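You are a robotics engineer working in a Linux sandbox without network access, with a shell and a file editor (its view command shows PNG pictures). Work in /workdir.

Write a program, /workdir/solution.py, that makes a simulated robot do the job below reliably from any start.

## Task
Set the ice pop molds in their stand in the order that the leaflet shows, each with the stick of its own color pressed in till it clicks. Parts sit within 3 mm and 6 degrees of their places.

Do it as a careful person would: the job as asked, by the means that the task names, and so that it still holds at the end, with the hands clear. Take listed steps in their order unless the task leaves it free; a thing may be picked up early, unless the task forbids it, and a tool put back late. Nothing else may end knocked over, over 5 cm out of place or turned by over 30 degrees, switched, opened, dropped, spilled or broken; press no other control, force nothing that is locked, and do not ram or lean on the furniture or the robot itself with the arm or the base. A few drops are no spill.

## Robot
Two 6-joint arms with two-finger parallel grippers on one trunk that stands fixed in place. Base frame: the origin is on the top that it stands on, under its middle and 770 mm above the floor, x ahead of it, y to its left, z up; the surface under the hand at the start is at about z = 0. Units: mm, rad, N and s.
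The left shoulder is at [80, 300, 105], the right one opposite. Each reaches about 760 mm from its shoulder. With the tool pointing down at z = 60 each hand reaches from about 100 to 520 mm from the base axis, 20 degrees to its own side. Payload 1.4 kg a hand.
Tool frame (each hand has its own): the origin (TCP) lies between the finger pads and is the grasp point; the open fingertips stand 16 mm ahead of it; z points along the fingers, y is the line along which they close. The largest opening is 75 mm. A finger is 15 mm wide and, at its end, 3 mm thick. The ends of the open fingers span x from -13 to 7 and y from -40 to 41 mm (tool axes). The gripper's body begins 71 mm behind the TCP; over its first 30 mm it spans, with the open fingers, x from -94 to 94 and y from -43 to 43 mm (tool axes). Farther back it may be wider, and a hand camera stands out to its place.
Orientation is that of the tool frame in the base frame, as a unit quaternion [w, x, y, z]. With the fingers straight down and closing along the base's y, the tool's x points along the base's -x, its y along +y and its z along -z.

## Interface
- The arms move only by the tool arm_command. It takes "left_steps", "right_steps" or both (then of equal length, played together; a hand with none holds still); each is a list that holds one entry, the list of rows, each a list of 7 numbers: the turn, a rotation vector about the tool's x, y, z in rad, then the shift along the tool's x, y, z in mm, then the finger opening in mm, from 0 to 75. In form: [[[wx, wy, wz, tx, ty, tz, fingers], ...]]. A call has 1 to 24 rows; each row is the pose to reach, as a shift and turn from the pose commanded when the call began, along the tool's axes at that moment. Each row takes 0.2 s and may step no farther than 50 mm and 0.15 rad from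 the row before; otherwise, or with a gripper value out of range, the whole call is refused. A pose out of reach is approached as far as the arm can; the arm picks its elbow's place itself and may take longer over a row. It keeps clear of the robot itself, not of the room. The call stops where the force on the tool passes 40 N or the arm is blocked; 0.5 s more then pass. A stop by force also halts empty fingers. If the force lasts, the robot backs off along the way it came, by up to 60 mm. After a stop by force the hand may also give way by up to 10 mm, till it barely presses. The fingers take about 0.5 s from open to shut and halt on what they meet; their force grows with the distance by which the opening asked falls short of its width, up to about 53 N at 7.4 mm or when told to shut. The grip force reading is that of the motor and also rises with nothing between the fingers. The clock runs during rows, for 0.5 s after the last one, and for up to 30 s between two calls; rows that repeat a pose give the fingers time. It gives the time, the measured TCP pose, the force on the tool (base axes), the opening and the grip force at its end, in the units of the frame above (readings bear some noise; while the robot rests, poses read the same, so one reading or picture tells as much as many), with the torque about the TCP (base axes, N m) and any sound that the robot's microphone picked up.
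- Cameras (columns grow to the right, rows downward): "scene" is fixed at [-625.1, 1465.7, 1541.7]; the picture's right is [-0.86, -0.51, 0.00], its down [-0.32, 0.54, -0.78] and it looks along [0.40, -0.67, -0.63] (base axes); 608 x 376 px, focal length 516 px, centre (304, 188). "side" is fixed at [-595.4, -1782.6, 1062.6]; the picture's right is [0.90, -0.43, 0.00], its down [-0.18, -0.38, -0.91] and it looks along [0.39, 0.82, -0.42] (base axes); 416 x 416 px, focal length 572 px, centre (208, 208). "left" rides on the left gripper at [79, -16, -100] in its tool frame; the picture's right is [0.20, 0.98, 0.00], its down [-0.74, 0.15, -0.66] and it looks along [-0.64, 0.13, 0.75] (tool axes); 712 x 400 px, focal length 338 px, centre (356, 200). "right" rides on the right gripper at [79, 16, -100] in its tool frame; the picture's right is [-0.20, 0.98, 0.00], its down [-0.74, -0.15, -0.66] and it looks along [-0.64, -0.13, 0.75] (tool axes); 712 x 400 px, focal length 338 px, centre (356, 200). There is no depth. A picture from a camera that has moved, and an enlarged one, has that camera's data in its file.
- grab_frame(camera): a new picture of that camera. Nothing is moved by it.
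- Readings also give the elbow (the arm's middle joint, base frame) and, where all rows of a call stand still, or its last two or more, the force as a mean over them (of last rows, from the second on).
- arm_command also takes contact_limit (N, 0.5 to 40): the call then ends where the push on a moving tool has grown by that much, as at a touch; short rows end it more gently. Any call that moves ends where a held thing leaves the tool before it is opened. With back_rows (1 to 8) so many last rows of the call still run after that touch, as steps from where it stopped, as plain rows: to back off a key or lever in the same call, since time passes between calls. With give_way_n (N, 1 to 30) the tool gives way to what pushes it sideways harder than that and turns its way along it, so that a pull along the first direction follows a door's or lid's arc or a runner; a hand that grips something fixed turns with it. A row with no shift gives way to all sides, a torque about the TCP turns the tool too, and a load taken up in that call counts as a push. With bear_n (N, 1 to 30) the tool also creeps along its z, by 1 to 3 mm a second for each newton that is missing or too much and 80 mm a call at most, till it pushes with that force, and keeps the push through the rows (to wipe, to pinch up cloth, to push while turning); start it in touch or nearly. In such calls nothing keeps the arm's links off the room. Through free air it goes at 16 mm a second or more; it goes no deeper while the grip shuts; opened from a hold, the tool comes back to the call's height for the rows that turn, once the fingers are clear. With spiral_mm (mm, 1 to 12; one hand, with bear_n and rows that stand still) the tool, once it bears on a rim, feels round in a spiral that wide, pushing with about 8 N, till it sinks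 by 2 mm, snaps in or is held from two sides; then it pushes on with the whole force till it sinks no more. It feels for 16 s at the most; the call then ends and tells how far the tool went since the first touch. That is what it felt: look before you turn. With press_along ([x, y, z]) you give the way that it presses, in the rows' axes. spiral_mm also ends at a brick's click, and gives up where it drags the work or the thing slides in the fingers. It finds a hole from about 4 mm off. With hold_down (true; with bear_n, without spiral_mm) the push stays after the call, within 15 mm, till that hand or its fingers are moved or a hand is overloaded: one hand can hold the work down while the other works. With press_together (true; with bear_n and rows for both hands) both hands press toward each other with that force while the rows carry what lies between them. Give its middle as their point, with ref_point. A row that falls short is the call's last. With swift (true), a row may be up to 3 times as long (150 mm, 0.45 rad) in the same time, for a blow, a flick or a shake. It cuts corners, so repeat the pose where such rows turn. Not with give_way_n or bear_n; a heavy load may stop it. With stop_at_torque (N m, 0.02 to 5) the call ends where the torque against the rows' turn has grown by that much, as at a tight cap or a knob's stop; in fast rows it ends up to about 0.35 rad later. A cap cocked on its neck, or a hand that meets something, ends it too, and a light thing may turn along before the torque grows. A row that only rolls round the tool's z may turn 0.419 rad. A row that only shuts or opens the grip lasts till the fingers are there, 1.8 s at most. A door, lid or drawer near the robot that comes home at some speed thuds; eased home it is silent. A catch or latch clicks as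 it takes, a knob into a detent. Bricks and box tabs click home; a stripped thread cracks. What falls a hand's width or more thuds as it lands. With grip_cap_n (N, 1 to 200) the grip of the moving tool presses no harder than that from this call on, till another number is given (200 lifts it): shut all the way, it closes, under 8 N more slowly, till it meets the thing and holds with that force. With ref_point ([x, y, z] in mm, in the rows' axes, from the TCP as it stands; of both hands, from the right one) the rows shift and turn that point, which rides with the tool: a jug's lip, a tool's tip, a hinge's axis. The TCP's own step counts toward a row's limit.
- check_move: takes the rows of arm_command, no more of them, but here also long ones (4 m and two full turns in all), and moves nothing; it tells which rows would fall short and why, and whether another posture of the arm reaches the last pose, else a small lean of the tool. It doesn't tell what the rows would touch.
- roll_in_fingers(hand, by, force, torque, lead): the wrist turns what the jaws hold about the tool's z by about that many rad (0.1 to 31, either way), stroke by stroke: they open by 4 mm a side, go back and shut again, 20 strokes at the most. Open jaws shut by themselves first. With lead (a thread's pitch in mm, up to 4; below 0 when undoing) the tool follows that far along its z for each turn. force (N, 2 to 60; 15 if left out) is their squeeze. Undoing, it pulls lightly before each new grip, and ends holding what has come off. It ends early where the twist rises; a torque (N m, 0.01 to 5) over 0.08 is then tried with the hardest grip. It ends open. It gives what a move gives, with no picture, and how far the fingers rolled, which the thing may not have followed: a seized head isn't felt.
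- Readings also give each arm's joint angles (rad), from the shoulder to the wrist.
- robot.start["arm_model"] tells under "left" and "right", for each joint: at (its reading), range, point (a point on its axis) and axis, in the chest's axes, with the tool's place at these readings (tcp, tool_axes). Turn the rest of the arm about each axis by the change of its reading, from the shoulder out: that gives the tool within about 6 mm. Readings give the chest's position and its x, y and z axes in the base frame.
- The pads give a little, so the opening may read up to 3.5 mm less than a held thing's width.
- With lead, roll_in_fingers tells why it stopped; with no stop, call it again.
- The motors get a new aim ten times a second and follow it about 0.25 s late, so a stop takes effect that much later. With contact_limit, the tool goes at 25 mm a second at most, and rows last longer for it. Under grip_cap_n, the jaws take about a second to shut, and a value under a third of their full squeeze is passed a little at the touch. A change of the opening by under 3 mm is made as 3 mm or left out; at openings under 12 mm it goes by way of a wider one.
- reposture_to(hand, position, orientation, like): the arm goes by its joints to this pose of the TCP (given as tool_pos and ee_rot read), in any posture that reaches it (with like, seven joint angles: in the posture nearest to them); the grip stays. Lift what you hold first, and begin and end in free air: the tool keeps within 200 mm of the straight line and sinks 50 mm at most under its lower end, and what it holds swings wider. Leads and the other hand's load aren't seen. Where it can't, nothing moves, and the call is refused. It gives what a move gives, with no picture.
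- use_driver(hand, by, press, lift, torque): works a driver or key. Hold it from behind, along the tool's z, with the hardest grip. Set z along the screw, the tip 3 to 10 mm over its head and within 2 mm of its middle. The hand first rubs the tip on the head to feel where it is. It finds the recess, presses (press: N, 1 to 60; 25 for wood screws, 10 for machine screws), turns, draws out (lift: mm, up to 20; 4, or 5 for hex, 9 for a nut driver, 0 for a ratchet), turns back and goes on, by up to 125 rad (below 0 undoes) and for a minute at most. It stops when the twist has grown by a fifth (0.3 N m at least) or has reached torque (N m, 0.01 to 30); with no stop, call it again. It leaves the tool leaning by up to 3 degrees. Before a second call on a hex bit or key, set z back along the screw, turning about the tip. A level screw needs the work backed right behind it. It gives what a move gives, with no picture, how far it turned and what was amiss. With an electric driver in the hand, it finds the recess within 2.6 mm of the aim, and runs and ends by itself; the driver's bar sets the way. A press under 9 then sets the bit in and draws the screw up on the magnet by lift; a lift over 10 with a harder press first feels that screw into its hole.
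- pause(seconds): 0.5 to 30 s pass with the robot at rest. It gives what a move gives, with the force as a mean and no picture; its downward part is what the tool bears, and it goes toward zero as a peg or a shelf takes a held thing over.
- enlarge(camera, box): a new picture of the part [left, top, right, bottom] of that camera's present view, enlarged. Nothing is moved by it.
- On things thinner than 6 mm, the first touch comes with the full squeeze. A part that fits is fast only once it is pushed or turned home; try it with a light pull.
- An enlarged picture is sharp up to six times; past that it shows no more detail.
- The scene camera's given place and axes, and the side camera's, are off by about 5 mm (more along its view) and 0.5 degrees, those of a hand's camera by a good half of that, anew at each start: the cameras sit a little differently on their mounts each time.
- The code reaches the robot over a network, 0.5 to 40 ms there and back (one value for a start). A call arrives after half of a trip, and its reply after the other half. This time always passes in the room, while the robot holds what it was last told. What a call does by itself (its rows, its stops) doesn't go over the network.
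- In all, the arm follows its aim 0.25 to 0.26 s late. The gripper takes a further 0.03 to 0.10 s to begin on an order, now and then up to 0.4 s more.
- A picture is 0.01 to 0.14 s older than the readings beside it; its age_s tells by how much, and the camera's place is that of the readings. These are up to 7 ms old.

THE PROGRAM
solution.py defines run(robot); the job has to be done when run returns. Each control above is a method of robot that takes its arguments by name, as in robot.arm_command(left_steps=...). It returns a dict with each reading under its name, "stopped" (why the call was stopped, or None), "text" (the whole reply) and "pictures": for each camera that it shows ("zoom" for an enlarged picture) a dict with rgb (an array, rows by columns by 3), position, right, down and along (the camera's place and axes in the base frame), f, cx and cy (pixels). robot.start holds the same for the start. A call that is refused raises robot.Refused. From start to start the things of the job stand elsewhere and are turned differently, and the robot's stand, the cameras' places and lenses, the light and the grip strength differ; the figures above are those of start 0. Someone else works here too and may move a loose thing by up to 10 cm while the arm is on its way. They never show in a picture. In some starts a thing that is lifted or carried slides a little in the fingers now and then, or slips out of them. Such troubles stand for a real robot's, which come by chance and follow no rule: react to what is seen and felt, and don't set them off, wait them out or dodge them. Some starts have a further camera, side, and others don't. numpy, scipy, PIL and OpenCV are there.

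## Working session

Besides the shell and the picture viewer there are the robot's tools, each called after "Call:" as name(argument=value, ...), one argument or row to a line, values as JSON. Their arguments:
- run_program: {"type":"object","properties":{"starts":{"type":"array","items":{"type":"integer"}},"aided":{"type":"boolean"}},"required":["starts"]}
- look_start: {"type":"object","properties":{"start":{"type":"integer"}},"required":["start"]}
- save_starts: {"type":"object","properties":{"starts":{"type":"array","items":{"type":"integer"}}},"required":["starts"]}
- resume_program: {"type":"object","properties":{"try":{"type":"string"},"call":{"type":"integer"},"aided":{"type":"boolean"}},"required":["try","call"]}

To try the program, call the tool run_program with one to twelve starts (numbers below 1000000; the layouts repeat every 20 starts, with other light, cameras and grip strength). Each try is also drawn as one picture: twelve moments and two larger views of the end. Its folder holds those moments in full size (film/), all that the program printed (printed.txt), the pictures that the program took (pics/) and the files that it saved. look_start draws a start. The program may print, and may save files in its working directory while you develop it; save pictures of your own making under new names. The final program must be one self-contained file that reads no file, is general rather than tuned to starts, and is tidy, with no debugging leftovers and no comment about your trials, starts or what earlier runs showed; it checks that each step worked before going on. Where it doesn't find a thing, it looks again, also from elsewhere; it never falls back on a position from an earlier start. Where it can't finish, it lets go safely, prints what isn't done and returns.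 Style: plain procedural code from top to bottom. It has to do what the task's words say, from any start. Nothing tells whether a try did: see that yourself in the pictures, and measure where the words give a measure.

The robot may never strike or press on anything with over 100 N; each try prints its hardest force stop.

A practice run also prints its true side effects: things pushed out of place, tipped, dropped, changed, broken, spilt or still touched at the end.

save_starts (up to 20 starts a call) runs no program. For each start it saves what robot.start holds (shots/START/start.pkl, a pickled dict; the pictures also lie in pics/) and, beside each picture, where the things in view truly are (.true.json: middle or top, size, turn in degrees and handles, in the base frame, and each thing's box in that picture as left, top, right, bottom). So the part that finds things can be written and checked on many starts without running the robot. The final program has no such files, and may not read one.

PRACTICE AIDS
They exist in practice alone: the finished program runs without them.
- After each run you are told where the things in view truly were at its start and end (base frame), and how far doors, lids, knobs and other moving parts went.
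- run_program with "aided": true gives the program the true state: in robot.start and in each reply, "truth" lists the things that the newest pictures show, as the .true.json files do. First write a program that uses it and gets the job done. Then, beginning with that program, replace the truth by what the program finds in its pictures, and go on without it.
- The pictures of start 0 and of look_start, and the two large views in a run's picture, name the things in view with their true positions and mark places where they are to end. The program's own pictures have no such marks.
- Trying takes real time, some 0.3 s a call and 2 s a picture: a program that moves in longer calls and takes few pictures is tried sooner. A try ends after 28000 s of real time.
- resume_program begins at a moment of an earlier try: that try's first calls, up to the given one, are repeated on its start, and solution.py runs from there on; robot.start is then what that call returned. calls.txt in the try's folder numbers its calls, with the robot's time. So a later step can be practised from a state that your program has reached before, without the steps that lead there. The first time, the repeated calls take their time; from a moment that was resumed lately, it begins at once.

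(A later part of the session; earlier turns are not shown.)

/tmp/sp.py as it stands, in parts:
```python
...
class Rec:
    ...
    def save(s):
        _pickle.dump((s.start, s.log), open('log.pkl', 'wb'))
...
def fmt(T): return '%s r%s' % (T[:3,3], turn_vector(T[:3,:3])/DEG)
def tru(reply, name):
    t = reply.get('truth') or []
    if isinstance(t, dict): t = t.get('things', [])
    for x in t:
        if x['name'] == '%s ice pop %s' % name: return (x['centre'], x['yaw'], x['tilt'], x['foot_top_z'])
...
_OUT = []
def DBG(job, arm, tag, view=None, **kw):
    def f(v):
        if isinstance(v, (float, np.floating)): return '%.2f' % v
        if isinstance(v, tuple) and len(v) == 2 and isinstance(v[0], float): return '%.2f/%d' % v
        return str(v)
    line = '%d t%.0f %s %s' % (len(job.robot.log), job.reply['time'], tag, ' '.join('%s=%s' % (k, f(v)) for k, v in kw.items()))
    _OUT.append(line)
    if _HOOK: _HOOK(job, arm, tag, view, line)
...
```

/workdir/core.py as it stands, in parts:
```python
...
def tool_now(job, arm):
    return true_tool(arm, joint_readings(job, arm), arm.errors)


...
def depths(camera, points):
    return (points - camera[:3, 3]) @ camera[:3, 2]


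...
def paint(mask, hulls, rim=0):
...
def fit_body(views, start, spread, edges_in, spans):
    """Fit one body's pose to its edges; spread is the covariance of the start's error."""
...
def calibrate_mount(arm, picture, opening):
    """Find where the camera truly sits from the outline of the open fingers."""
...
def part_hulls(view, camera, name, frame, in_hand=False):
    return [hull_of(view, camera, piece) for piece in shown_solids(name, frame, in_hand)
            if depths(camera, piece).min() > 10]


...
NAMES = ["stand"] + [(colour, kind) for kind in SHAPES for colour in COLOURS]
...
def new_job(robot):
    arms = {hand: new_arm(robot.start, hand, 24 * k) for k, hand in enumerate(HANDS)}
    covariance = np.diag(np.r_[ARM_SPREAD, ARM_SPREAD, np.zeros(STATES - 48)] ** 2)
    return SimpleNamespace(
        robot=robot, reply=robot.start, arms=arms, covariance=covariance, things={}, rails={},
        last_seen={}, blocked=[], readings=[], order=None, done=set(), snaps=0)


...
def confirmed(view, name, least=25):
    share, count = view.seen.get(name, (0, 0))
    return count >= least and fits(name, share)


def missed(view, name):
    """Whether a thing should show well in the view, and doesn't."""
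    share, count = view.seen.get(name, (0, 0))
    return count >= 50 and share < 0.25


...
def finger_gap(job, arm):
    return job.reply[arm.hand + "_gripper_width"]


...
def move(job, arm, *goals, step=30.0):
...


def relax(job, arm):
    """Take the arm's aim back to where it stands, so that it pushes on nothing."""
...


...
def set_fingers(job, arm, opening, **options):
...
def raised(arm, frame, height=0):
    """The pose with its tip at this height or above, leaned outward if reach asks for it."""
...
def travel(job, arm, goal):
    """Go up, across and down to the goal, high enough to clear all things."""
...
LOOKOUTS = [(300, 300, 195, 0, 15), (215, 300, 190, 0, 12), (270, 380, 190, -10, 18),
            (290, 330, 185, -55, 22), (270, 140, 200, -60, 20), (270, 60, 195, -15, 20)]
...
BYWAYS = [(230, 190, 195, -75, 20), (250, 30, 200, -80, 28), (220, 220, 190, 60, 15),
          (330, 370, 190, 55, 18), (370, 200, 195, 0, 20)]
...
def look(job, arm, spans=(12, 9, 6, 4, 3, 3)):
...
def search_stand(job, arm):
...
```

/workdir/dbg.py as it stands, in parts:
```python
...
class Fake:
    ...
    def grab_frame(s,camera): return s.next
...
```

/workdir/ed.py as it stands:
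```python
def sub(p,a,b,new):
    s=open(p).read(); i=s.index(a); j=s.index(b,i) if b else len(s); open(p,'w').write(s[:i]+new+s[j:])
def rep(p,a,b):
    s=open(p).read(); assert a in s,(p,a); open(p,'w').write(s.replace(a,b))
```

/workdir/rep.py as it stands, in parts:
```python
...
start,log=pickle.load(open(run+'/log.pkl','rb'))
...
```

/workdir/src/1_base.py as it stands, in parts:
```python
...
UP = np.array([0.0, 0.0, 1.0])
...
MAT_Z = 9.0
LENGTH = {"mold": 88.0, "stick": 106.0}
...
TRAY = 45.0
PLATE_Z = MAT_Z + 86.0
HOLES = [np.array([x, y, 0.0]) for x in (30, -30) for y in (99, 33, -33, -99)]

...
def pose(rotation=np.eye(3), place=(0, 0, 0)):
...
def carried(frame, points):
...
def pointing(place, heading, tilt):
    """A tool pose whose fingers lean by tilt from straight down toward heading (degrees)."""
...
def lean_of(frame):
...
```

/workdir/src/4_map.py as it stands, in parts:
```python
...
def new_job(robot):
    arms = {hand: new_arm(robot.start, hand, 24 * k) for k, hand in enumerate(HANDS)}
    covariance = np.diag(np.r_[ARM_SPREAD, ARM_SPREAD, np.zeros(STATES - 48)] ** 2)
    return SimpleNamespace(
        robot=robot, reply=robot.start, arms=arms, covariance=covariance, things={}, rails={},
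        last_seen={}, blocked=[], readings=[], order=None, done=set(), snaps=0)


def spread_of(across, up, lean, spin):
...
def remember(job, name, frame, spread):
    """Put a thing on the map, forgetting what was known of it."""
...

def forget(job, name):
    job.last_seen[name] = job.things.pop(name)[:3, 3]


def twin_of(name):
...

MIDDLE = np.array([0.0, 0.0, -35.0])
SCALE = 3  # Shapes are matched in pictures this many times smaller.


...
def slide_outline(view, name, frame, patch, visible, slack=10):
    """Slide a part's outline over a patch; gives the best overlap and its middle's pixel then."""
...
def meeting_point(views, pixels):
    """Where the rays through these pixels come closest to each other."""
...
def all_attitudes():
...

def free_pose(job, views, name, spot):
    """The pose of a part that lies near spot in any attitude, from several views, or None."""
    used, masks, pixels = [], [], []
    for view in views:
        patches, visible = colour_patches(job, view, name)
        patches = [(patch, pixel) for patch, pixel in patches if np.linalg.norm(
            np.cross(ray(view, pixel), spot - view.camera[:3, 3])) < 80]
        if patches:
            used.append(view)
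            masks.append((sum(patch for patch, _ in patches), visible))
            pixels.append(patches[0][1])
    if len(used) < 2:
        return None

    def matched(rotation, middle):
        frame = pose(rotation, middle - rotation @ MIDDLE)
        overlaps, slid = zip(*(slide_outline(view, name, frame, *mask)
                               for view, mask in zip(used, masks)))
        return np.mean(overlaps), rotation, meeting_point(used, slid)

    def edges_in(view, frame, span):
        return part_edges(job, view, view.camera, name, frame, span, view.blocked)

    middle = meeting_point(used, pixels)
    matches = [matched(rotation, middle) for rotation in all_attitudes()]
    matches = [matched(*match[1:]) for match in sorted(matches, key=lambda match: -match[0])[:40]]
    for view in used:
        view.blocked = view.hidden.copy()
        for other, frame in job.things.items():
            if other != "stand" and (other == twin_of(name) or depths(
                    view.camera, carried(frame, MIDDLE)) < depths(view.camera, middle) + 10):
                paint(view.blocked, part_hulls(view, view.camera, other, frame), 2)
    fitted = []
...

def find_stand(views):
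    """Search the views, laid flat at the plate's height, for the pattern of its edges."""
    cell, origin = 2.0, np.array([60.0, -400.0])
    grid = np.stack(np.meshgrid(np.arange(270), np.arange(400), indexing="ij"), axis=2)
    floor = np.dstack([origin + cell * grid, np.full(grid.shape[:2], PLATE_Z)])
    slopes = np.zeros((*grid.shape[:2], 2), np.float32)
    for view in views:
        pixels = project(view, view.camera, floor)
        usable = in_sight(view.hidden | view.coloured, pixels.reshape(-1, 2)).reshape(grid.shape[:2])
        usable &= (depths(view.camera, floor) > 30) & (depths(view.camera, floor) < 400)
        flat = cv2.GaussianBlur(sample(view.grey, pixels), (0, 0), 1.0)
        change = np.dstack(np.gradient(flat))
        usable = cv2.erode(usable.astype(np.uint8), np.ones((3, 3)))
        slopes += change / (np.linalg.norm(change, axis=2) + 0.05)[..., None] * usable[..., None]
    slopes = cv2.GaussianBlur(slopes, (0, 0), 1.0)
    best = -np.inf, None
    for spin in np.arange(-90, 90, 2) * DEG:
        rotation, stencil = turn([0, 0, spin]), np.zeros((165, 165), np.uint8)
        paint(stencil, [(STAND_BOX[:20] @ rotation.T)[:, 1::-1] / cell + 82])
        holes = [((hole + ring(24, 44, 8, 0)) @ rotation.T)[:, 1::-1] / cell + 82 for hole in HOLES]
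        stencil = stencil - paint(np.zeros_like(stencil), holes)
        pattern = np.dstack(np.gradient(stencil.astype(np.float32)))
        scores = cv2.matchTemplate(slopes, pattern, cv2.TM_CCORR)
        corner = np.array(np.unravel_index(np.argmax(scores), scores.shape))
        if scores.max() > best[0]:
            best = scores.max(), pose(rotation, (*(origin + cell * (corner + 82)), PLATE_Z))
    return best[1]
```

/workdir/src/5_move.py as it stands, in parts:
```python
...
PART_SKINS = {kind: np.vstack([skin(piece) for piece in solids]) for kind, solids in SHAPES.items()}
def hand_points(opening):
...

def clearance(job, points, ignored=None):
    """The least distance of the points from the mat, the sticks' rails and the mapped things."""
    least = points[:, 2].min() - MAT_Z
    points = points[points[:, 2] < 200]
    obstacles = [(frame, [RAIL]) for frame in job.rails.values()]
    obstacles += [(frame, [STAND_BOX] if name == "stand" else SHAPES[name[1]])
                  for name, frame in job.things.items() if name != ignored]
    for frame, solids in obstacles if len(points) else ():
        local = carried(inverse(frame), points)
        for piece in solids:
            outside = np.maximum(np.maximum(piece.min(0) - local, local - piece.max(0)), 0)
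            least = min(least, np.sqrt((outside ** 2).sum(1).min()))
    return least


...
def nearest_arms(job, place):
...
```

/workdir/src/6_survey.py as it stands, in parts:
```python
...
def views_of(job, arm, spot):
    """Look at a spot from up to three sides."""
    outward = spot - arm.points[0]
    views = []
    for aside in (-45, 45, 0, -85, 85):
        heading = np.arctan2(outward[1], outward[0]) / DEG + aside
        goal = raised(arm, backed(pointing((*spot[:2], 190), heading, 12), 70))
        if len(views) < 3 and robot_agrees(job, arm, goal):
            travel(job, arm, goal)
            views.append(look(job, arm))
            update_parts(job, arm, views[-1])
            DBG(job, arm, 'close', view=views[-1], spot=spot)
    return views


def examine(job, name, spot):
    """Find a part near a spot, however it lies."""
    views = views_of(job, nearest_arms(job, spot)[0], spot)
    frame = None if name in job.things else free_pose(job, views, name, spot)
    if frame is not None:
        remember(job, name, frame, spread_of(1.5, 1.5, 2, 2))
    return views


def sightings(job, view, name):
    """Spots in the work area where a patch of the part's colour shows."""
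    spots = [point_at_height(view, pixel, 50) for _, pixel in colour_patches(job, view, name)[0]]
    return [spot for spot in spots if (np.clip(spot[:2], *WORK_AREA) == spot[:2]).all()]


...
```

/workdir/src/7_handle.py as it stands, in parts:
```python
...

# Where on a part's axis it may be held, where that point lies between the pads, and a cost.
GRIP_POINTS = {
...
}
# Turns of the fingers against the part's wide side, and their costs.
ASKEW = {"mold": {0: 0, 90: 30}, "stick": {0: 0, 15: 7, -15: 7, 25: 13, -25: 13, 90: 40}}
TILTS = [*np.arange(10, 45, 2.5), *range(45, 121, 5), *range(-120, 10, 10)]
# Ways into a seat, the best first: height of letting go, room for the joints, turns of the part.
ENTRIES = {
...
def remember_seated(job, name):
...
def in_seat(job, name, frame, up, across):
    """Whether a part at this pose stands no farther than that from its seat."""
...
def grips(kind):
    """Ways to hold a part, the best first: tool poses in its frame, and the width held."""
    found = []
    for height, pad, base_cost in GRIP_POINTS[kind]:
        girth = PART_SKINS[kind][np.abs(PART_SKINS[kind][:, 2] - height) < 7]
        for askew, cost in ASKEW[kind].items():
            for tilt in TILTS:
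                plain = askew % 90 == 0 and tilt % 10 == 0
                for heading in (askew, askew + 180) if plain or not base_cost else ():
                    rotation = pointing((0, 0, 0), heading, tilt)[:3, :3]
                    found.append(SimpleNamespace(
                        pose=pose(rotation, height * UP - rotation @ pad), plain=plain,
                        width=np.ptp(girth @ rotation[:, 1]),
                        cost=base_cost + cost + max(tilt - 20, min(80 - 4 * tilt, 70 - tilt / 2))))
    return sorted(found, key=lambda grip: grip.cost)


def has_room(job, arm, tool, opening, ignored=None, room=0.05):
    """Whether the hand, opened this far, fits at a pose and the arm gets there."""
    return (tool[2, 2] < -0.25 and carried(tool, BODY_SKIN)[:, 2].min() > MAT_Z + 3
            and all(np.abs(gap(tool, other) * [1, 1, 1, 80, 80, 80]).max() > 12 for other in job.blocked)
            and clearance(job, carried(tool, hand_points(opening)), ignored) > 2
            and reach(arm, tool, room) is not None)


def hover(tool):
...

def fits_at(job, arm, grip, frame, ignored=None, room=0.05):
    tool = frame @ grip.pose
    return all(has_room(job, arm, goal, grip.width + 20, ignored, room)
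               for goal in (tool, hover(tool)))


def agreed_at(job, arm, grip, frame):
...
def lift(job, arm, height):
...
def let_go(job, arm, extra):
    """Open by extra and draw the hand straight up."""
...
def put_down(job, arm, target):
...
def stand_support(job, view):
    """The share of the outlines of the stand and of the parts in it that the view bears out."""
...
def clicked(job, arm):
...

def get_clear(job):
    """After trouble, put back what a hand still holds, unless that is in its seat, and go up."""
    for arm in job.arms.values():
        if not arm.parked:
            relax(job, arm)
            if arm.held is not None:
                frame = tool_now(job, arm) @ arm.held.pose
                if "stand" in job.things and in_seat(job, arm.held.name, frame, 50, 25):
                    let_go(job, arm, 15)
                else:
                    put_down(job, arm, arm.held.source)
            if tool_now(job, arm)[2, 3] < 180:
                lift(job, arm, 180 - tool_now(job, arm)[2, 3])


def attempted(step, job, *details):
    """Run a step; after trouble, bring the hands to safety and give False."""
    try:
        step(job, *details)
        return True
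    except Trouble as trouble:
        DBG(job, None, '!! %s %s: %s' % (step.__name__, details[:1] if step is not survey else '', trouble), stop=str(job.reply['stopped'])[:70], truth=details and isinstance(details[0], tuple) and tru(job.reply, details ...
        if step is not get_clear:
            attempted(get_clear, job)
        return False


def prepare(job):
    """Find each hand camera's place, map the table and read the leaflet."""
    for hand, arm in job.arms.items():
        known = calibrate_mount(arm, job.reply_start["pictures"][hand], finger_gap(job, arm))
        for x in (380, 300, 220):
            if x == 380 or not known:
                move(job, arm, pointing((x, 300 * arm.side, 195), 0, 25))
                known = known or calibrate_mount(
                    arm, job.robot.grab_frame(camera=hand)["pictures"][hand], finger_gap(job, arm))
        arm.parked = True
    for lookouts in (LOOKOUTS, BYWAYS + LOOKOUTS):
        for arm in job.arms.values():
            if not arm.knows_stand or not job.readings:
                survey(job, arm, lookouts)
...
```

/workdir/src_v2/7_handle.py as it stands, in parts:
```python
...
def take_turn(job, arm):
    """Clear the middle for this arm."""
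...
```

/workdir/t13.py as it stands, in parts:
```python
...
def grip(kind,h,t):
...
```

```bash
cd /workdir && ls runs | tail -8; ./summ.sh 032; cat rep.py | head -70
```

```text
028_start8
028_start9
029_start8
030_start8
031_start8
032_start10
032_start11
032_start12
--- 032_start10
59 t78 !! DROP yellow mold k=3 n=16 at=[374.6, 253.6, 207.0] truth=([393.0, 304.0, 53.0], -90.0, 0, [9.0, 97.0])
60 t79 !! seat_part (('yellow', 'mold'),): it slipped out of the fingers stop=None truth=([393.0, 304.0, 53.0], -90.0, 0, [9.0, 97.0])
78 t98 !! seat_part (('yellow', 'mold'),): it slipped out of the fingers stop=stopped in row 4 (left hand): the held thing left the tool; the comman truth=([391.0, 303.0, 53.0], -91.0, 0, [9.0, 97.0])
126 t159 !! DROP orange mold k=15 n=16 at=[305.3, 57.4, 203.7] truth=([228.0, -55.0, 53.0], -106.0, 180, [9.0, 97.0])
127 t160 !! seat_part (('orange', 'mold'),): it slipped out of the fingers stop=None truth=([228.0, -55.0, 53.0], -106.0, 180, [9.0, 97.0])
146 t184 !! seat_part (('orange', 'mold'),): no grip suits it stop=None truth=([228.0, -55.0, 53.0], -106.0, 180, [9.0, 97.0])
236 t292 !! DROP teal mold k=9 n=14 at=[258.9, 161.3, 202.8] truth=([226.0, 187.0, 21.0], -44.0, 86, [4.0, 39.0])
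237 t293 !! seat_part (('teal', 'mold'),): it slipped out of the fingers stop=None truth=([226.0, 187.0, 21.0], -44.0, 86, [4.0, 39.0])
  File "solution.py", line 1685, in attempted
  File "solution.py", line 1645, in seat_part
  File "solution.py", line 1467, in pick
  File "solution.py", line 1454, in check_part
  File "solution.py", line 770, in update_parts
  File "solution.py", line 595, in forget
KeyError: ('teal', 'mold')

--- 032_start11
61 t80 !! DROP yellow mold k=1 n=16 at=[391.4, 305.8, 211.3] truth=([394.0, 305.0, 53.0], -90.0, 0, [9.0, 97.0])
62 t81 !! seat_part (('yellow', 'mold'),): it slipped out of the fingers stop=None truth=([394.0, 305.0, 53.0], -90.0, 0, [9.0, 97.0])
433 t531 !! DROP pink stick k=10 n=11 at=[245.6, -100.8, 222.0] truth=([154.0, -133.0, 20.0], -119.0, 107, [-11.0, 51.0])
434 t532 !! seat_part (('pink', 'stick'),): it slipped out of the fingers stop=None truth=([154.0, -133.0, 20.0], -119.0, 107, [-11.0, 51.0])
452 t551 !! seat_part (('pink', 'stick'),): no grip suits it stop=None truth=([154.0, -133.0, 20.0], -119.0, 107, [-11.0, 51.0])
453 t554 !! seat_part (('pink', 'stick'),): no grip suits it stop=None truth=([154.0, -133.0, 20.0], -119.0, 107, [-11.0, 51.0])
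red r35/15:22 | ora r32/0:22~1 | yel r25/0:16 | tea r32/15:22 | blu r25/15:28
--- 032_start12
102 t124 !! DROP red mold k=6 n=9 at=[310.0, 110.6, 210.2] truth=([312.0, 148.0, 139.0], -89.0, 0, [95.0, 183.0])
103 t125 !! seat_part (('red', 'mold'),): it slipped out of the fingers stop=None truth=([312.0, 148.0, 139.0], -89.0, 0, [95.0, 183.0])
171 t196 !! seat_part (('red', 'mold'),): no grip suits it stop=None truth=([262.0, 220.0, 21.0], -4.0, 86, [4.0, 39.0])
188 t219 !! DROP pink mold k=11 n=21 at=[301.2, 111.3, 210.3] truth=([307.0, 221.0, 21.0], 164.0, 86, [4.0, 39.0])
189 t220 !! seat_part (('pink', 'mold'),): it slipped out of the fingers stop=None truth=([307.0, 221.0, 21.0], 164.0, 86, [4.0, 39.0])
1447 t247 !! seat_part (('pink', 'mold'),): no grip suits it stop=None truth=([307.0, 221.0, 21.0], 164.0, 86, [4.0, 39.0])
1451 t416 !! seat_part (('purple', 'mold'),): something is not where it was stop=None truth=([237.0, 305.0, 53.0], -90.0, 0, [9.0, 97.0])
1494 t468 !! DROP blue mold k=6 n=12 at=[301.6, 114.1, 211.7] truth=([297.0, 205.0, 43.0], 72.0, 84, [21.0, 64.0])
1495 t469 !! seat_part (('blue', 'mold'),): it slipped out of the fingers stop=None truth=([297.0, 205.0, 43.0], 72.0, 84, [21.0, 64.0])
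  File "solution.py", line 1685, in attempted
  File "solution.py", line 1645, in seat_part
  File "solution.py", line 1467, in pick
  File "solution.py", line 1454, in check_part
  File "solution.py", line 770, in update_parts
  File "solution.py", line 595, in forget
KeyError: ('blue', 'mold')

# replay a recorded run offline:  rep.py RUN [pattern ...] -> draws the views whose debug line matches
import sys,glob,pickle,cv2,re,importlib.util,os,numpy as np
run=sys.argv[1]; run=glob.glob(f'/workdir/runs/*{run}*')[-1]
pat=sys.argv[2] if len(sys.argv)>2 else None
src=os.environ.get('SRC',run+'/solution.py')
spec=importlib.util.spec_from_file_location('sol',src); S=importlib.util.module_from_spec(spec); spec.loader.exec_module(S)
start,log=pickle.load(open(run+'/log.pkl','rb'))
files={c:sorted((f for f in glob.glob(f'{run}/pics/*_{c}.png') if '/000_' not in f),key=lambda f:int(os.path.basename(f).split('_')[0])) for c in ('left','right','scene','side','zoom')}
class End(BaseException): pass
class Replay:
    class Refused(Exception): pass
    def __init__(s): s.start=start; s.i=0; s.n={c:0 for c in files}
    def __getattr__(s,name):
        def call(**kw):
            if s.i>=len(log): raise End()
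            n,k,r=log[s.i]; s.i+=1
            if n!=name: print('DIVERGED at',s.i,n,name); raise End()
            if isinstance(r,tuple): raise s.Refused(r[1])
            r=dict(r)
            if r.get('pictures'):
                r['pictures']={c:dict(p) for c,p in r['pictures'].items()}
                for c,p in r['pictures'].items():
                    p['rgb']=cv2.imread(files[c][s.n[c]])[...,::-1].copy(); s.n[c]+=1
            return r
        return call
ims=[]
def draw(job,arm,view,line):
    im=np.ascontiguousarray(view.image.astype(np.uint8)[...,::-1])
    def dots(pix,ok,col):
        for p,o in zip(pix,ok): cv2.circle(im,tuple(np.round(np.clip(p,-1e4,1e4)*8).astype(int).tolist()),6,col if o else (0,0,255),-1,cv2.LINE_AA,3)
    for n,(pts,nor,off,clear) in S.measure_things(job,view,view.camera,dict(job.things),3).items():
        dots(S.project(view,view.camera,pts),clear&(np.abs(off)<1.6),(0,255,0) if n=='stand' else (255,255,255))
    if arm is not None and arm.held is not None and hasattr(view,'fingers'):
        for h in S.part_hulls(view,view.mount,arm.held.name,arm.held.pose,True): cv2.polylines(im,[np.round(h).astype(np.int32)],True,(255,255,0),1)
    im=np.ascontiguousarray(im[::-1,::-1]); cv2.rectangle(im,(0,0),(712,18),(0,0,0),-1); cv2.putText(im,line[:90],(2,13),0,0.45,(255,255,255),1)
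    return im
def hook(job,arm,tag,view,line):
    if os.environ.get('V'): print(line)
    if pat and view is not None and re.search(pat,line): ims.append(draw(job,arm,view,line))
    if (os.environ.get('STOP') and len(job.robot.log)>=int(os.environ['STOP'])) or os.environ.get('TAG')==tag:
        G['job']=job;G['arm']=arm;G['view']=view; raise End()
G={}
S._HOOK=hook; S.Rec.save=lambda s:None
os.chdir('/tmp')
try: S.run(Replay())
except End: pass
if ims:
    ims=ims[-int(os.environ.get('N',6)):]; cols=2 if len(ims)<=6 else 3
    while len(ims)%cols: ims.append(np.zeros_like(ims[0]))
    cv2.imwrite('/workdir/v/a.png',np.vstack([np.hstack(ims[k:k+cols]) for k in range(0,len(ims),cols)]))
if os.environ.get('POST'): exec(open(os.environ['POST']).read())
```

```bash
cd /workdir && tail -22 runs/032_start10/dbg.txt | head -14 | cut -c1-260; N=4 python3 rep.py 032_start10 'close|check' | tail -3
```

```text
266 t306 check seen=0.04/84 err=[-28.5  20.6  32. ] TRUE ([226.0, 187.0, 21.0], -44.0, 86, [4.0, 39.0])
^^^^^^^^^^^^^^^^^^^
  File "solution.py", line 1685, in attempted
    step(job, *details)
    ~~~~^^^^^^^^^^^^^^^
  File "solution.py", line 1645, in seat_part
    pick(job, arm, name, grip)
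    ~~~~^^^^^^^^^^^^^^^^^^^^^^
  File "solution.py", line 1467, in pick
    check_part(job, arm, name)
    ~~~~~~~~~~^^^^^^^^^^^^^^^^
  File "solution.py", line 1454, in check_part
    update_parts(job, arm, view)
    ~~~~~~~~~~~~^^^^^^^^^^^^^^^^
                          ~~~~~~~~~~~~~~^^^^^^
KeyError: ('teal', 'mold')
```

View /workdir/v/a.png

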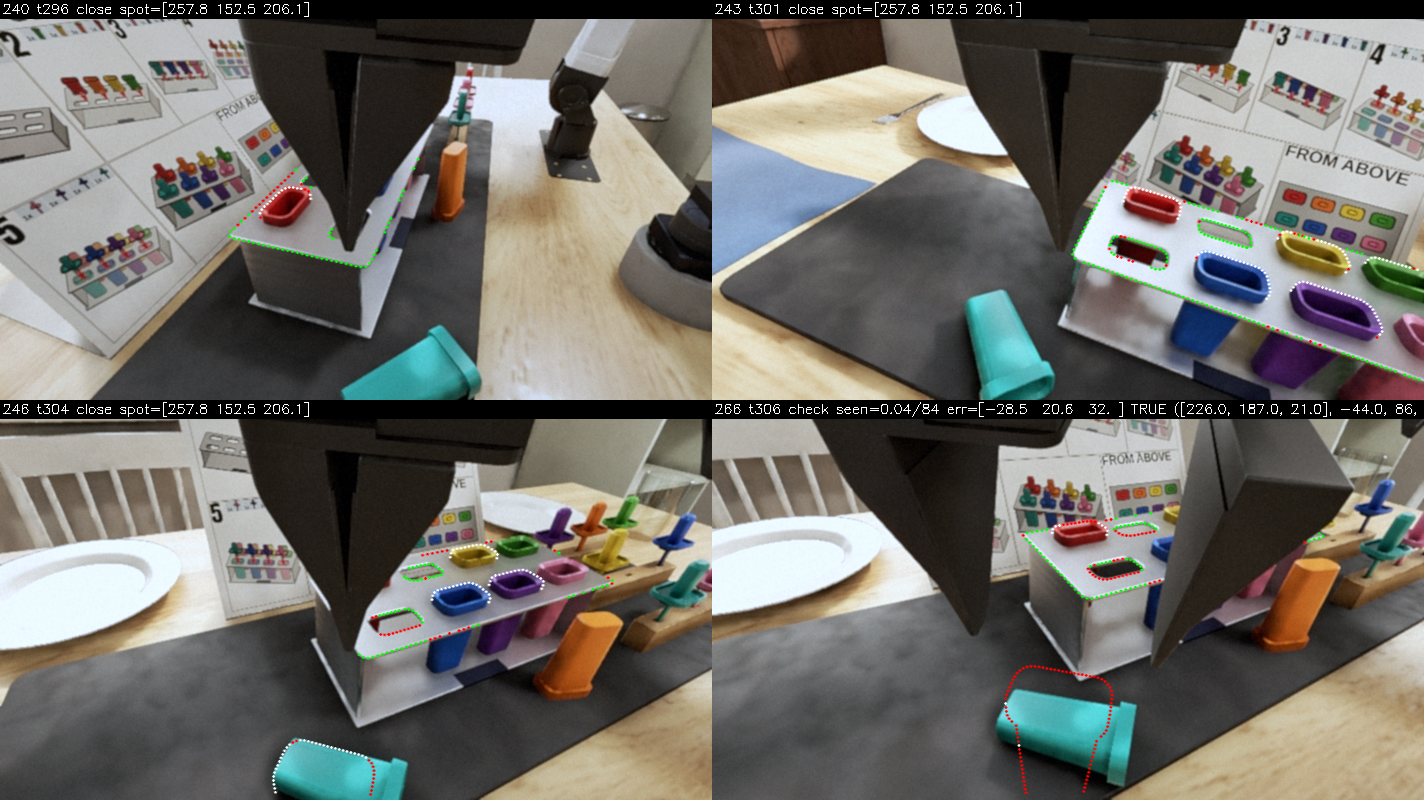

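```bash
cd /workdir && cp -r src src_v4pre && python3 - <<'EOF'
from ed import *
M='src/4_map.py'; V='src/5_move.py'; S='src/6_survey.py'; H='src/7_handle.py'
rep(M,'''def forget(job, name):
    job.last_seen[name] = job.things.pop(name)[:3, 3]
''','''def forget(job, name):
    if name in job.things:
        job.last_seen[name] = carried(job.things.pop(name), MIDDLE)
''')
rep(M,'''MIDDLE = np.array([0.0, 0.0, -35.0])
''','')
rep('src/1_base.py','''PLATE_Z = MAT_Z + 86.0
''','''MIDDLE = np.array([0.0, 0.0, -35.0])
PLATE_Z = MAT_Z + 86.0
''')
rep(M,'''        last_seen={}, blocked=[], readings=[], order=None, done=set(), snaps=0)''',
'''        last_seen={}, blocked=[], readings=[], order=None, snaps=0,
        done=set(), lost=set(), stuck=set())''')
# free_pose: a standing pose found before competes
rep(M,'''def free_pose(job, views, name, spot):
    """The pose of a part that lies near spot in any attitude, from several views, or None."""''',
'''def free_pose(job, views, name, spot):
    """The pose of a part that lies near spot in any attitude, from several views, or None.

    Its pose on the map is kept unless another one fits clearly better.
    """''')
rep(M,'''    if len(used) < 2:
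        return None

    def matched''','''    if len(used) < 2:
        return job.things.get(name)

    def matched''')
sub(M,'''    middle = meeting_point(used, pixels)
''','''def find_stand''','''    def judged(start, spread, spans):
        share, frame = fit_body(used, start, spread, edges_in, spans)
        overlap = np.mean([slide_outline(view, name, frame, *mask, 0)[0]
                           for view, mask in zip(used, masks)])
        return share, overlap, frame

    middle = meeting_point(used, pixels)
    for view in used:
        view.blocked = view.hidden.copy()
        for other, frame in job.things.items():
            nearer = depths(view.camera, carried(frame, MIDDLE)) < depths(view.camera, middle) + 10
            if other not in ("stand", name) and (nearer or other == twin_of(name)):
                paint(view.blocked, part_hulls(view, view.camera, other, frame), 2)
    matches = [matched(rotation, middle) for rotation in all_attitudes()]
    matches = [matched(*match[1:]) for match in sorted(matches, key=lambda match: -match[0])[:40]]
    share, overlap, frame = max(
        (judged(pose(rotation, middle - rotation @ MIDDLE), spread_of(8, 8, 12, 12),
                (12, 12, 9, 9, 6, 6, 4, 3, 3))
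         for _, rotation, middle in sorted(matches, key=lambda match: -match[0])[:10]),
        key=lambda fit: fit[0] + fit[1])
    DBG(job, None, 'free', share=share, overlap=overlap, views=len(used), pose=fmt(frame), mid=carried(frame, (0, 0, -LENGTH[name[1]] / 2)), lean=lean_of(frame), truth=tru(job.reply, name))
    if name in job.things:
        mapped = judged(job.things[name], spread_of(1, 0.3, 0.3, 1), (4, 3, 3))
        DBG(job, None, 'mapped', share=mapped[0], overlap=mapped[1])
        if mapped[0] + mapped[1] > max(share + overlap - 0.15, 1.05):
            return job.things[name]
    return frame if share > 0.55 and overlap > 0.5 else None


''')
sub(S,'def examine(job, name, spot):','def sightings','''def examine(job, name, spot):
    """Find a part near a spot, however it lies."""
    views = views_of(job, nearest_arms(job, spot)[0], spot)
    frame = free_pose(job, views, name, spot)
    if frame is None:
        job.things.pop(name, None)
    elif frame is not job.things.get(name):
        remember(job, name, frame, spread_of(1.5, 1.5, 2, 2))
    return views


''')
rep(S,'pointing((*spot[:2], 190), heading, 12)','pointing((*spot[:2], 210), heading, 12)')
# floor
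rep(V,'''def clearance(job, points, ignored=None):
    """The least distance of the points from the mat, the sticks' rails and the mapped things."""
    least = points[:, 2].min() - MAT_Z''','''def clearance(job, points, ignored=None, floor=MAT_Z):
    """The least distance of the points from the floor, the sticks' rails and the mapped things."""
    least = points[:, 2].min() - floor''')
rep(H,'''def has_room(job, arm, tool, opening, ignored=None, room=0.05):''','''def has_room(job, arm, tool, opening, ignored, room, floor=MAT_Z):''')
rep(H,'''carried(tool, hand_points(opening)), ignored) > 2''','''carried(tool, hand_points(opening)), ignored, floor) > 2''')
rep(H,'''def fits_at(job, arm, grip, frame, ignored=None, room=0.05):
    tool = frame @ grip.pose
    return all(has_room(job, arm, goal, grip.width + 20, ignored, room)
               for goal in (tool, hover(tool)))''','''def fits_at(job, arm, grip, frame, ignored=None, room=0.05):
    """Whether a grip can be taken on a part at this pose, which may lie off the mat."""
    tool = frame @ grip.pose
    floor = np.clip(carried(frame, PART_SKINS[grip.kind])[:, 2].min() + 1, 0, MAT_Z)
    return all(has_room(job, arm, goal, grip.width + 20, ignored, room, floor)
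               for goal in (tool, hover(tool)))''')
sub(H,'# Where on a part','# Turns of the fingers','''# Tilts of the fingers against a part's axis: from its top, and from its foot.
TILTS = [*np.arange(10, 45, 2.5), *range(45, 121, 5), *range(-120, 10, 10)]
FOOT_TILTS = range(130, 231, 10)
# Where on a part's axis it may be held, where that point lies between the pads, a cost, and tilts.
GRIP_POINTS = {
    "mold": [(-5, (-1.5, 0, 7), 0, TILTS), (-5, (0, 0, 12), 200, TILTS),
             (-40, (-1.5, 0, 7), 300, TILTS), (-72, (-1.5, 0, 7), 400, FOOT_TILTS)],
    "stick": [(-14, (-2, 0, 4), 0, TILTS), (-16, (0, 0, 9), 200, TILTS),
              (-20, (0, 0, 12), 300, TILTS), (-62, (0, 0, 7), 400, range(90, 271, 10))],
}
''')
rep(H,'''TILTS = [*np.arange(10, 45, 2.5), *range(45, 121, 5), *range(-120, 10, 10)]
# Ways''','''# Ways''')
rep(H,'''    for height, pad, base_cost in GRIP_POINTS[kind]:''','''    for height, pad, base_cost, tilts in GRIP_POINTS[kind]:''')
rep(H,'''            for tilt in TILTS:''','''            for tilt in tilts:''')
rep(H,'''                        pose=pose(rotation, height * UP - rotation @ pad), plain=plain,''','''                        kind=kind, pose=pose(rotation, height * UP - rotation @ pad), plain=plain,''')
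EOF
grep -n "has_room" src/*.py; sed -n 1,30p src/7_handle.py
```

```text
src/7_handle.py:63:def has_room(job, arm, tool, opening, ignored, room, floor=MAT_Z):
src/7_handle.py:79:    return all(has_room(job, arm, goal, grip.width + 20, ignored, room, floor)
src/7_handle.py:93:        if has_room(job, arm, frame @ grip.pose, grip.width + 9, name, room) and agreed_at(
# ---------------------------------------------------------------- choosing a grip

# Tilts of the fingers against a part's axis: from its top, and from its foot.
TILTS = [*np.arange(10, 45, 2.5), *range(45, 121, 5), *range(-120, 10, 10)]
FOOT_TILTS = range(130, 231, 10)
# Where on a part's axis it may be held, where that point lies between the pads, a cost, and tilts.
GRIP_POINTS = {
    "mold": [(-5, (-1.5, 0, 7), 0, TILTS), (-5, (0, 0, 12), 200, TILTS),
             (-40, (-1.5, 0, 7), 300, TILTS), (-72, (-1.5, 0, 7), 400, FOOT_TILTS)],
    "stick": [(-14, (-2, 0, 4), 0, TILTS), (-16, (0, 0, 9), 200, TILTS),
              (-20, (0, 0, 12), 300, TILTS), (-62, (0, 0, 7), 400, range(90, 271, 10))],
}
# Turns of the fingers against the part's wide side, and their costs.
ASKEW = {"mold": {0: 0, 90: 30}, "stick": {0: 0, 15: 7, -15: 7, 25: 13, -25: 13, 90: 40}}
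# Ways into a seat, the best first: height of letting go, room for the joints, turns of the part.
ENTRIES = {
    "mold": [(8, 0.05, [0]), (30, 0.05, [0])],
    "stick": [(8, 0.3, [0]), (8, 0.18, [0]), (8, 0.05, [0]), (30, 0.1, [0, 25, -25, 50, -50])],
}
MOUTH = {"mold": COLLAR, "stick": TRAY}
HALF_TURN = np.diag([-1.0, -1.0, 1.0, 1.0])


def seat_of(job, name):
    """Where a part belongs."""
    seat = job.things["stand"] @ shift(*(HOLES[job.order.index(name[0])] + COLLAR * UP))
    if name[1] == "stick":
        mold = job.things.get(twin_of(name), seat)
        seat = (mold if mold[:3, 0] @ seat[:3, 0] > 0 else mold @ HALF_TURN) @ shift(0, 0, TRAY)
    return seat
```

```bash
cd /workdir && python3 - <<'EOF'
from ed import *
H='src/7_handle.py'
rep(H,'''    "stick": [(-14, (-2, 0, 4), 0, TILTS), (-16, (0, 0, 9), 200, TILTS),
              (-20, (0, 0, 12), 300, TILTS), (-62, (0, 0, 7), 400, range(90, 271, 10))],''',
'''    "stick": [(-14, (-2, 0, 4), 0, TILTS), (-16, (0, 0, 9), 200, TILTS),
              (-20, (0, 0, 12), 300, TILTS)],''')
sub(H,'def get_clear(job):',None,'''def get_clear(job):
    """After trouble, put back what a hand still holds, unless that is in its seat, and go up."""
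    for arm in job.arms.values():
        if not arm.parked:
            relax(job, arm)
            if arm.held is not None:
                frame = tool_now(job, arm) @ arm.held.pose
                if "stand" in job.things and in_seat(job, arm.held.name, frame, 50, 25):
                    let_go(job, arm, 15)
                else:
                    put_down(job, arm, arm.held.source)
            if tool_now(job, arm)[2, 3] < 180:
                lift(job, arm, 180 - tool_now(job, arm)[2, 3])
            set_fingers(job, arm, 75)


def attempted(step, job, *details):
    """Run a step; after trouble, bring the hands to safety and give False."""
    try:
        step(job, *details)
        return True
    except Trouble as trouble:
        DBG(job, None, '!! %s %s: %s' % (step.__name__, details[:1] if details and isinstance(details[0], tuple) else '', trouble), stop=str(job.reply['stopped'])[:70], truth=details and isinstance(details[0], tuple) and tru(job.reply, details[0]))
        if step is not get_clear:
            attempted(get_clear, job)
        return False


def wake(job, arm):
    """Raise a hand and find its camera's place, if need be before other backgrounds."""
    picture = job.robot.start["pictures"][arm.hand]
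    for x in (380, 300, 220):
        known = calibrate_mount(arm, picture, finger_gap(job, arm))
        move(job, arm, pointing((x, 300 * arm.side, 195), 0, 25))
        if known:
            break
        picture = job.robot.grab_frame(camera=arm.hand)["pictures"][arm.hand]
    arm.parked = True


def prepare(job):
    """Map the table and read the leaflet."""
    for arm in job.arms.values():
        attempted(wake, job, arm)
    for lookouts in (LOOKOUTS, BYWAYS + LOOKOUTS, LOOKOUTS[::-1]):
        for arm in job.arms.values():
            if not arm.knows_stand or not job.readings:
                attempted(survey, job, arm, lookouts)
    if job.readings:
        job.order = list(max(set(job.readings), key=job.readings.count))
    DBG(job, None, 'surveyed', missing=[n for n in NAMES if n not in job.things], readings=len(job.readings), kinds=len(set(job.readings)))


def complete_map(job, name):
    """Look for the things that are off the map, since they may be in the way."""
    if "stand" not in job.things and not attempted(search_stand, job, job.arms["left"]):
        return
    for other in NAMES[1:]:
        if other in job.done and other not in job.things:
            remember_seated(job, other)
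    for other in [name] + [other for other in NAMES[1:] if other not in job.lost]:
        if other not in job.things and not attempted(search, job, other):
            job.lost.add(other)


def do_part(job, name):
    """Try till a part is in its seat; give up for now if it isn't found or can't be held."""
    job.stuck.discard(name)
    for attempt in range(8):
        complete_map(job, name)
        if name not in job.things or "stand" not in job.things:
            return
        if name[1] == "mold" and in_seat(job, name, job.things[name], 3, 3):
            job.done.add(name)
        else:
            attempted(seat_part, job, name, attempt)
        if name in job.done or name in job.stuck:
            return


def do_parts(job, names):
    for name in names:
        ready = name[1] == "mold" or twin_of(name) in job.done
        if ready and name not in job.done and "stand" in job.things:
            do_part(job, name)


def inspect(job):
    """Look at the filled stand from both sides; a part that is gone from it is to do again."""
    views = []
    for arm in job.arms.values():
        take_turn(job, arm)
        travel(job, arm, raised(arm, pointing((255, arm.side * 70, 225), arm.side * -20, 25)))
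        views.append(look(job, arm))
        DBG(job, arm, 'inspect', view=views[-1], support=stand_support(job, views[-1]), low={n: v for n, v in views[-1].seen.items() if v[0] < 0.55})
    if max(stand_support(job, view) for view in views) < 0.45:
        search_stand(job, arm)
        return
    for name in list(job.done):
        if any(missed(view, name) for view in views) and not any(
                confirmed(view, name, 15) for view in views):
            DBG(job, None, '!! gone %s %s' % name)
            job.done.remove(name)
            forget(job, name)


def run(robot):
    job = new_job(robot)
    prepare(job)
    if job.order:
        molds = [(colour, "mold") for colour in job.order[3::-1] + job.order[:3:-1]]
        sticks = [(colour, "stick") for colour in job.order]
        do_parts(job, molds + molds + sticks)
        attempted(inspect, job)
        do_parts(job, molds + sticks)
    for arm in job.arms.values():
        attempted(park, job, arm)
    if not job.order:
        print("Nothing is done: the stand or the leaflet's plan was not found.")
    elif len(job.done) < len(NAMES[1:]):
        print("Not done:", ", ".join(" ".join(name) for name in NAMES[1:] if name not in job.done))
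    else:
        print("All molds stand in the leaflet's order, and every stick has clicked.")
''')
EOF
cat > devtail.py <<'EOF'
_run = run
def run(robot):
    robot = Rec(robot)
    try:
        _run(robot)
    except Exception:
        _OUT.append(_tb.format_exc()[-700:]); print(_OUT[-1][-200:])
    robot.save(); open('dbg.txt', 'w').write('\n'.join(_OUT) + '\n')
EOF
./mk.sh; cat t27.py; cat t29.py; cat freeze.py e1.py
```

```text
import pickle,time
import solution as S
from solution import *
job=pickle.load(open('job8.pkl','rb')); job.rails={k:f for k,f in enumerate(job.rails)}
N=[0]
def ag(job,arm,*goals):
    N[0]+=1; return all(g is not None and reach(arm,g,-0.04) is not None for g in goals)
S.robot_agrees=ag
name=('purple','mold')
t=time.time(); print(plan_seating(job,name),time.time()-t,N)
arm,grip,target=plan_turning(job,name); print(arm.hand,180-lean_of(grip.pose),grip.cost,fmt(target),'tool',fmt(target@grip.pose),lean_of(target),time.time()-t,N)
job.things[name]=target; p=plan_seating(job,name); print(p and (p[0].hand,180-lean_of(p[1].pose),p[1].cost,p[3]),time.time()-t,N)
if p is None:
    arm,grip,target=plan_turning(job,name); print(arm.hand,180-lean_of(grip.pose),grip.cost,fmt(target),'tool',fmt(target@grip.pose),lean_of(target),time.time()-t,N)
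import pickle,time,sys
import solution as S
from solution import *
def ag(job,arm,*goals): return all(g is not None and reach(arm,g,-0.04) is not None for g in goals)
S.robot_agrees=ag
for f in sys.argv[1:]:
    job=pickle.load(open(f,'rb')); t=time.time(); o=[]
    for kind, way in (("mold", -1), ("stick", 1)):
        for row in (job.order[:4], job.order[4:]):
            for colour in row[::way]:
                name=colour,kind; p=plan_seating(job,name)
                o.append('%s %s'%(colour[:3],p and '%s%.0f/%.0f h%d'%(p[0].hand[0],180-lean_of(p[1].pose),yaw(p[1].pose),p[3])))
                remember_seated(job,name); job.done.add(name)
    print(' | '.join(o),round(time.time()-t))
# freeze.py RUN CALL EXPERIMENT.py : solution.py = core + the job as it was at that call + experiment(job)
import sys,os,subprocess,pickle,base64,zlib
run,call,exp=sys.argv[1:4]
open('/tmp/post.py','w').write('''
import pickle
job=G['job']; n=len(job.robot.log); job.robot=None; job.reply=None
job.reply_start=None
pickle.dump(job,open('/tmp/job.pkl','wb')); print('frozen at call',n)
''')
subprocess.run(['python3','rep.py',run],env=dict(os.environ,STOP=call,POST='/tmp/post.py'))
blob=base64.b64encode(zlib.compress(open('/tmp/job.pkl','rb').read())).decode()
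subprocess.run('./mk.sh')
open('solution.py','a').write('\n'+open(exp).read()+f'''
def run(robot):
    import base64, zlib
    robot = Rec(robot)
    job = _pickle.loads(zlib.decompress(base64.b64decode({blob!r})))
    job.robot, job.reply = robot, robot.start
    try:
        experiment(job)
    except Exception:
        _OUT.append(_tb.format_exc()[-700:]); print(_OUT[-1][-300:])
    robot.save(); open('dbg.txt', 'w').write('\\n'.join(_OUT) + '\\n')
''')
def experiment(job):
    job.rails={k:f for k,f in enumerate(job.rails)}
    job.blocked=[]
    for a in job.arms.values(): a.knows_stand=True
    do_part(job,('purple','mold'))
    print(job.done)
```

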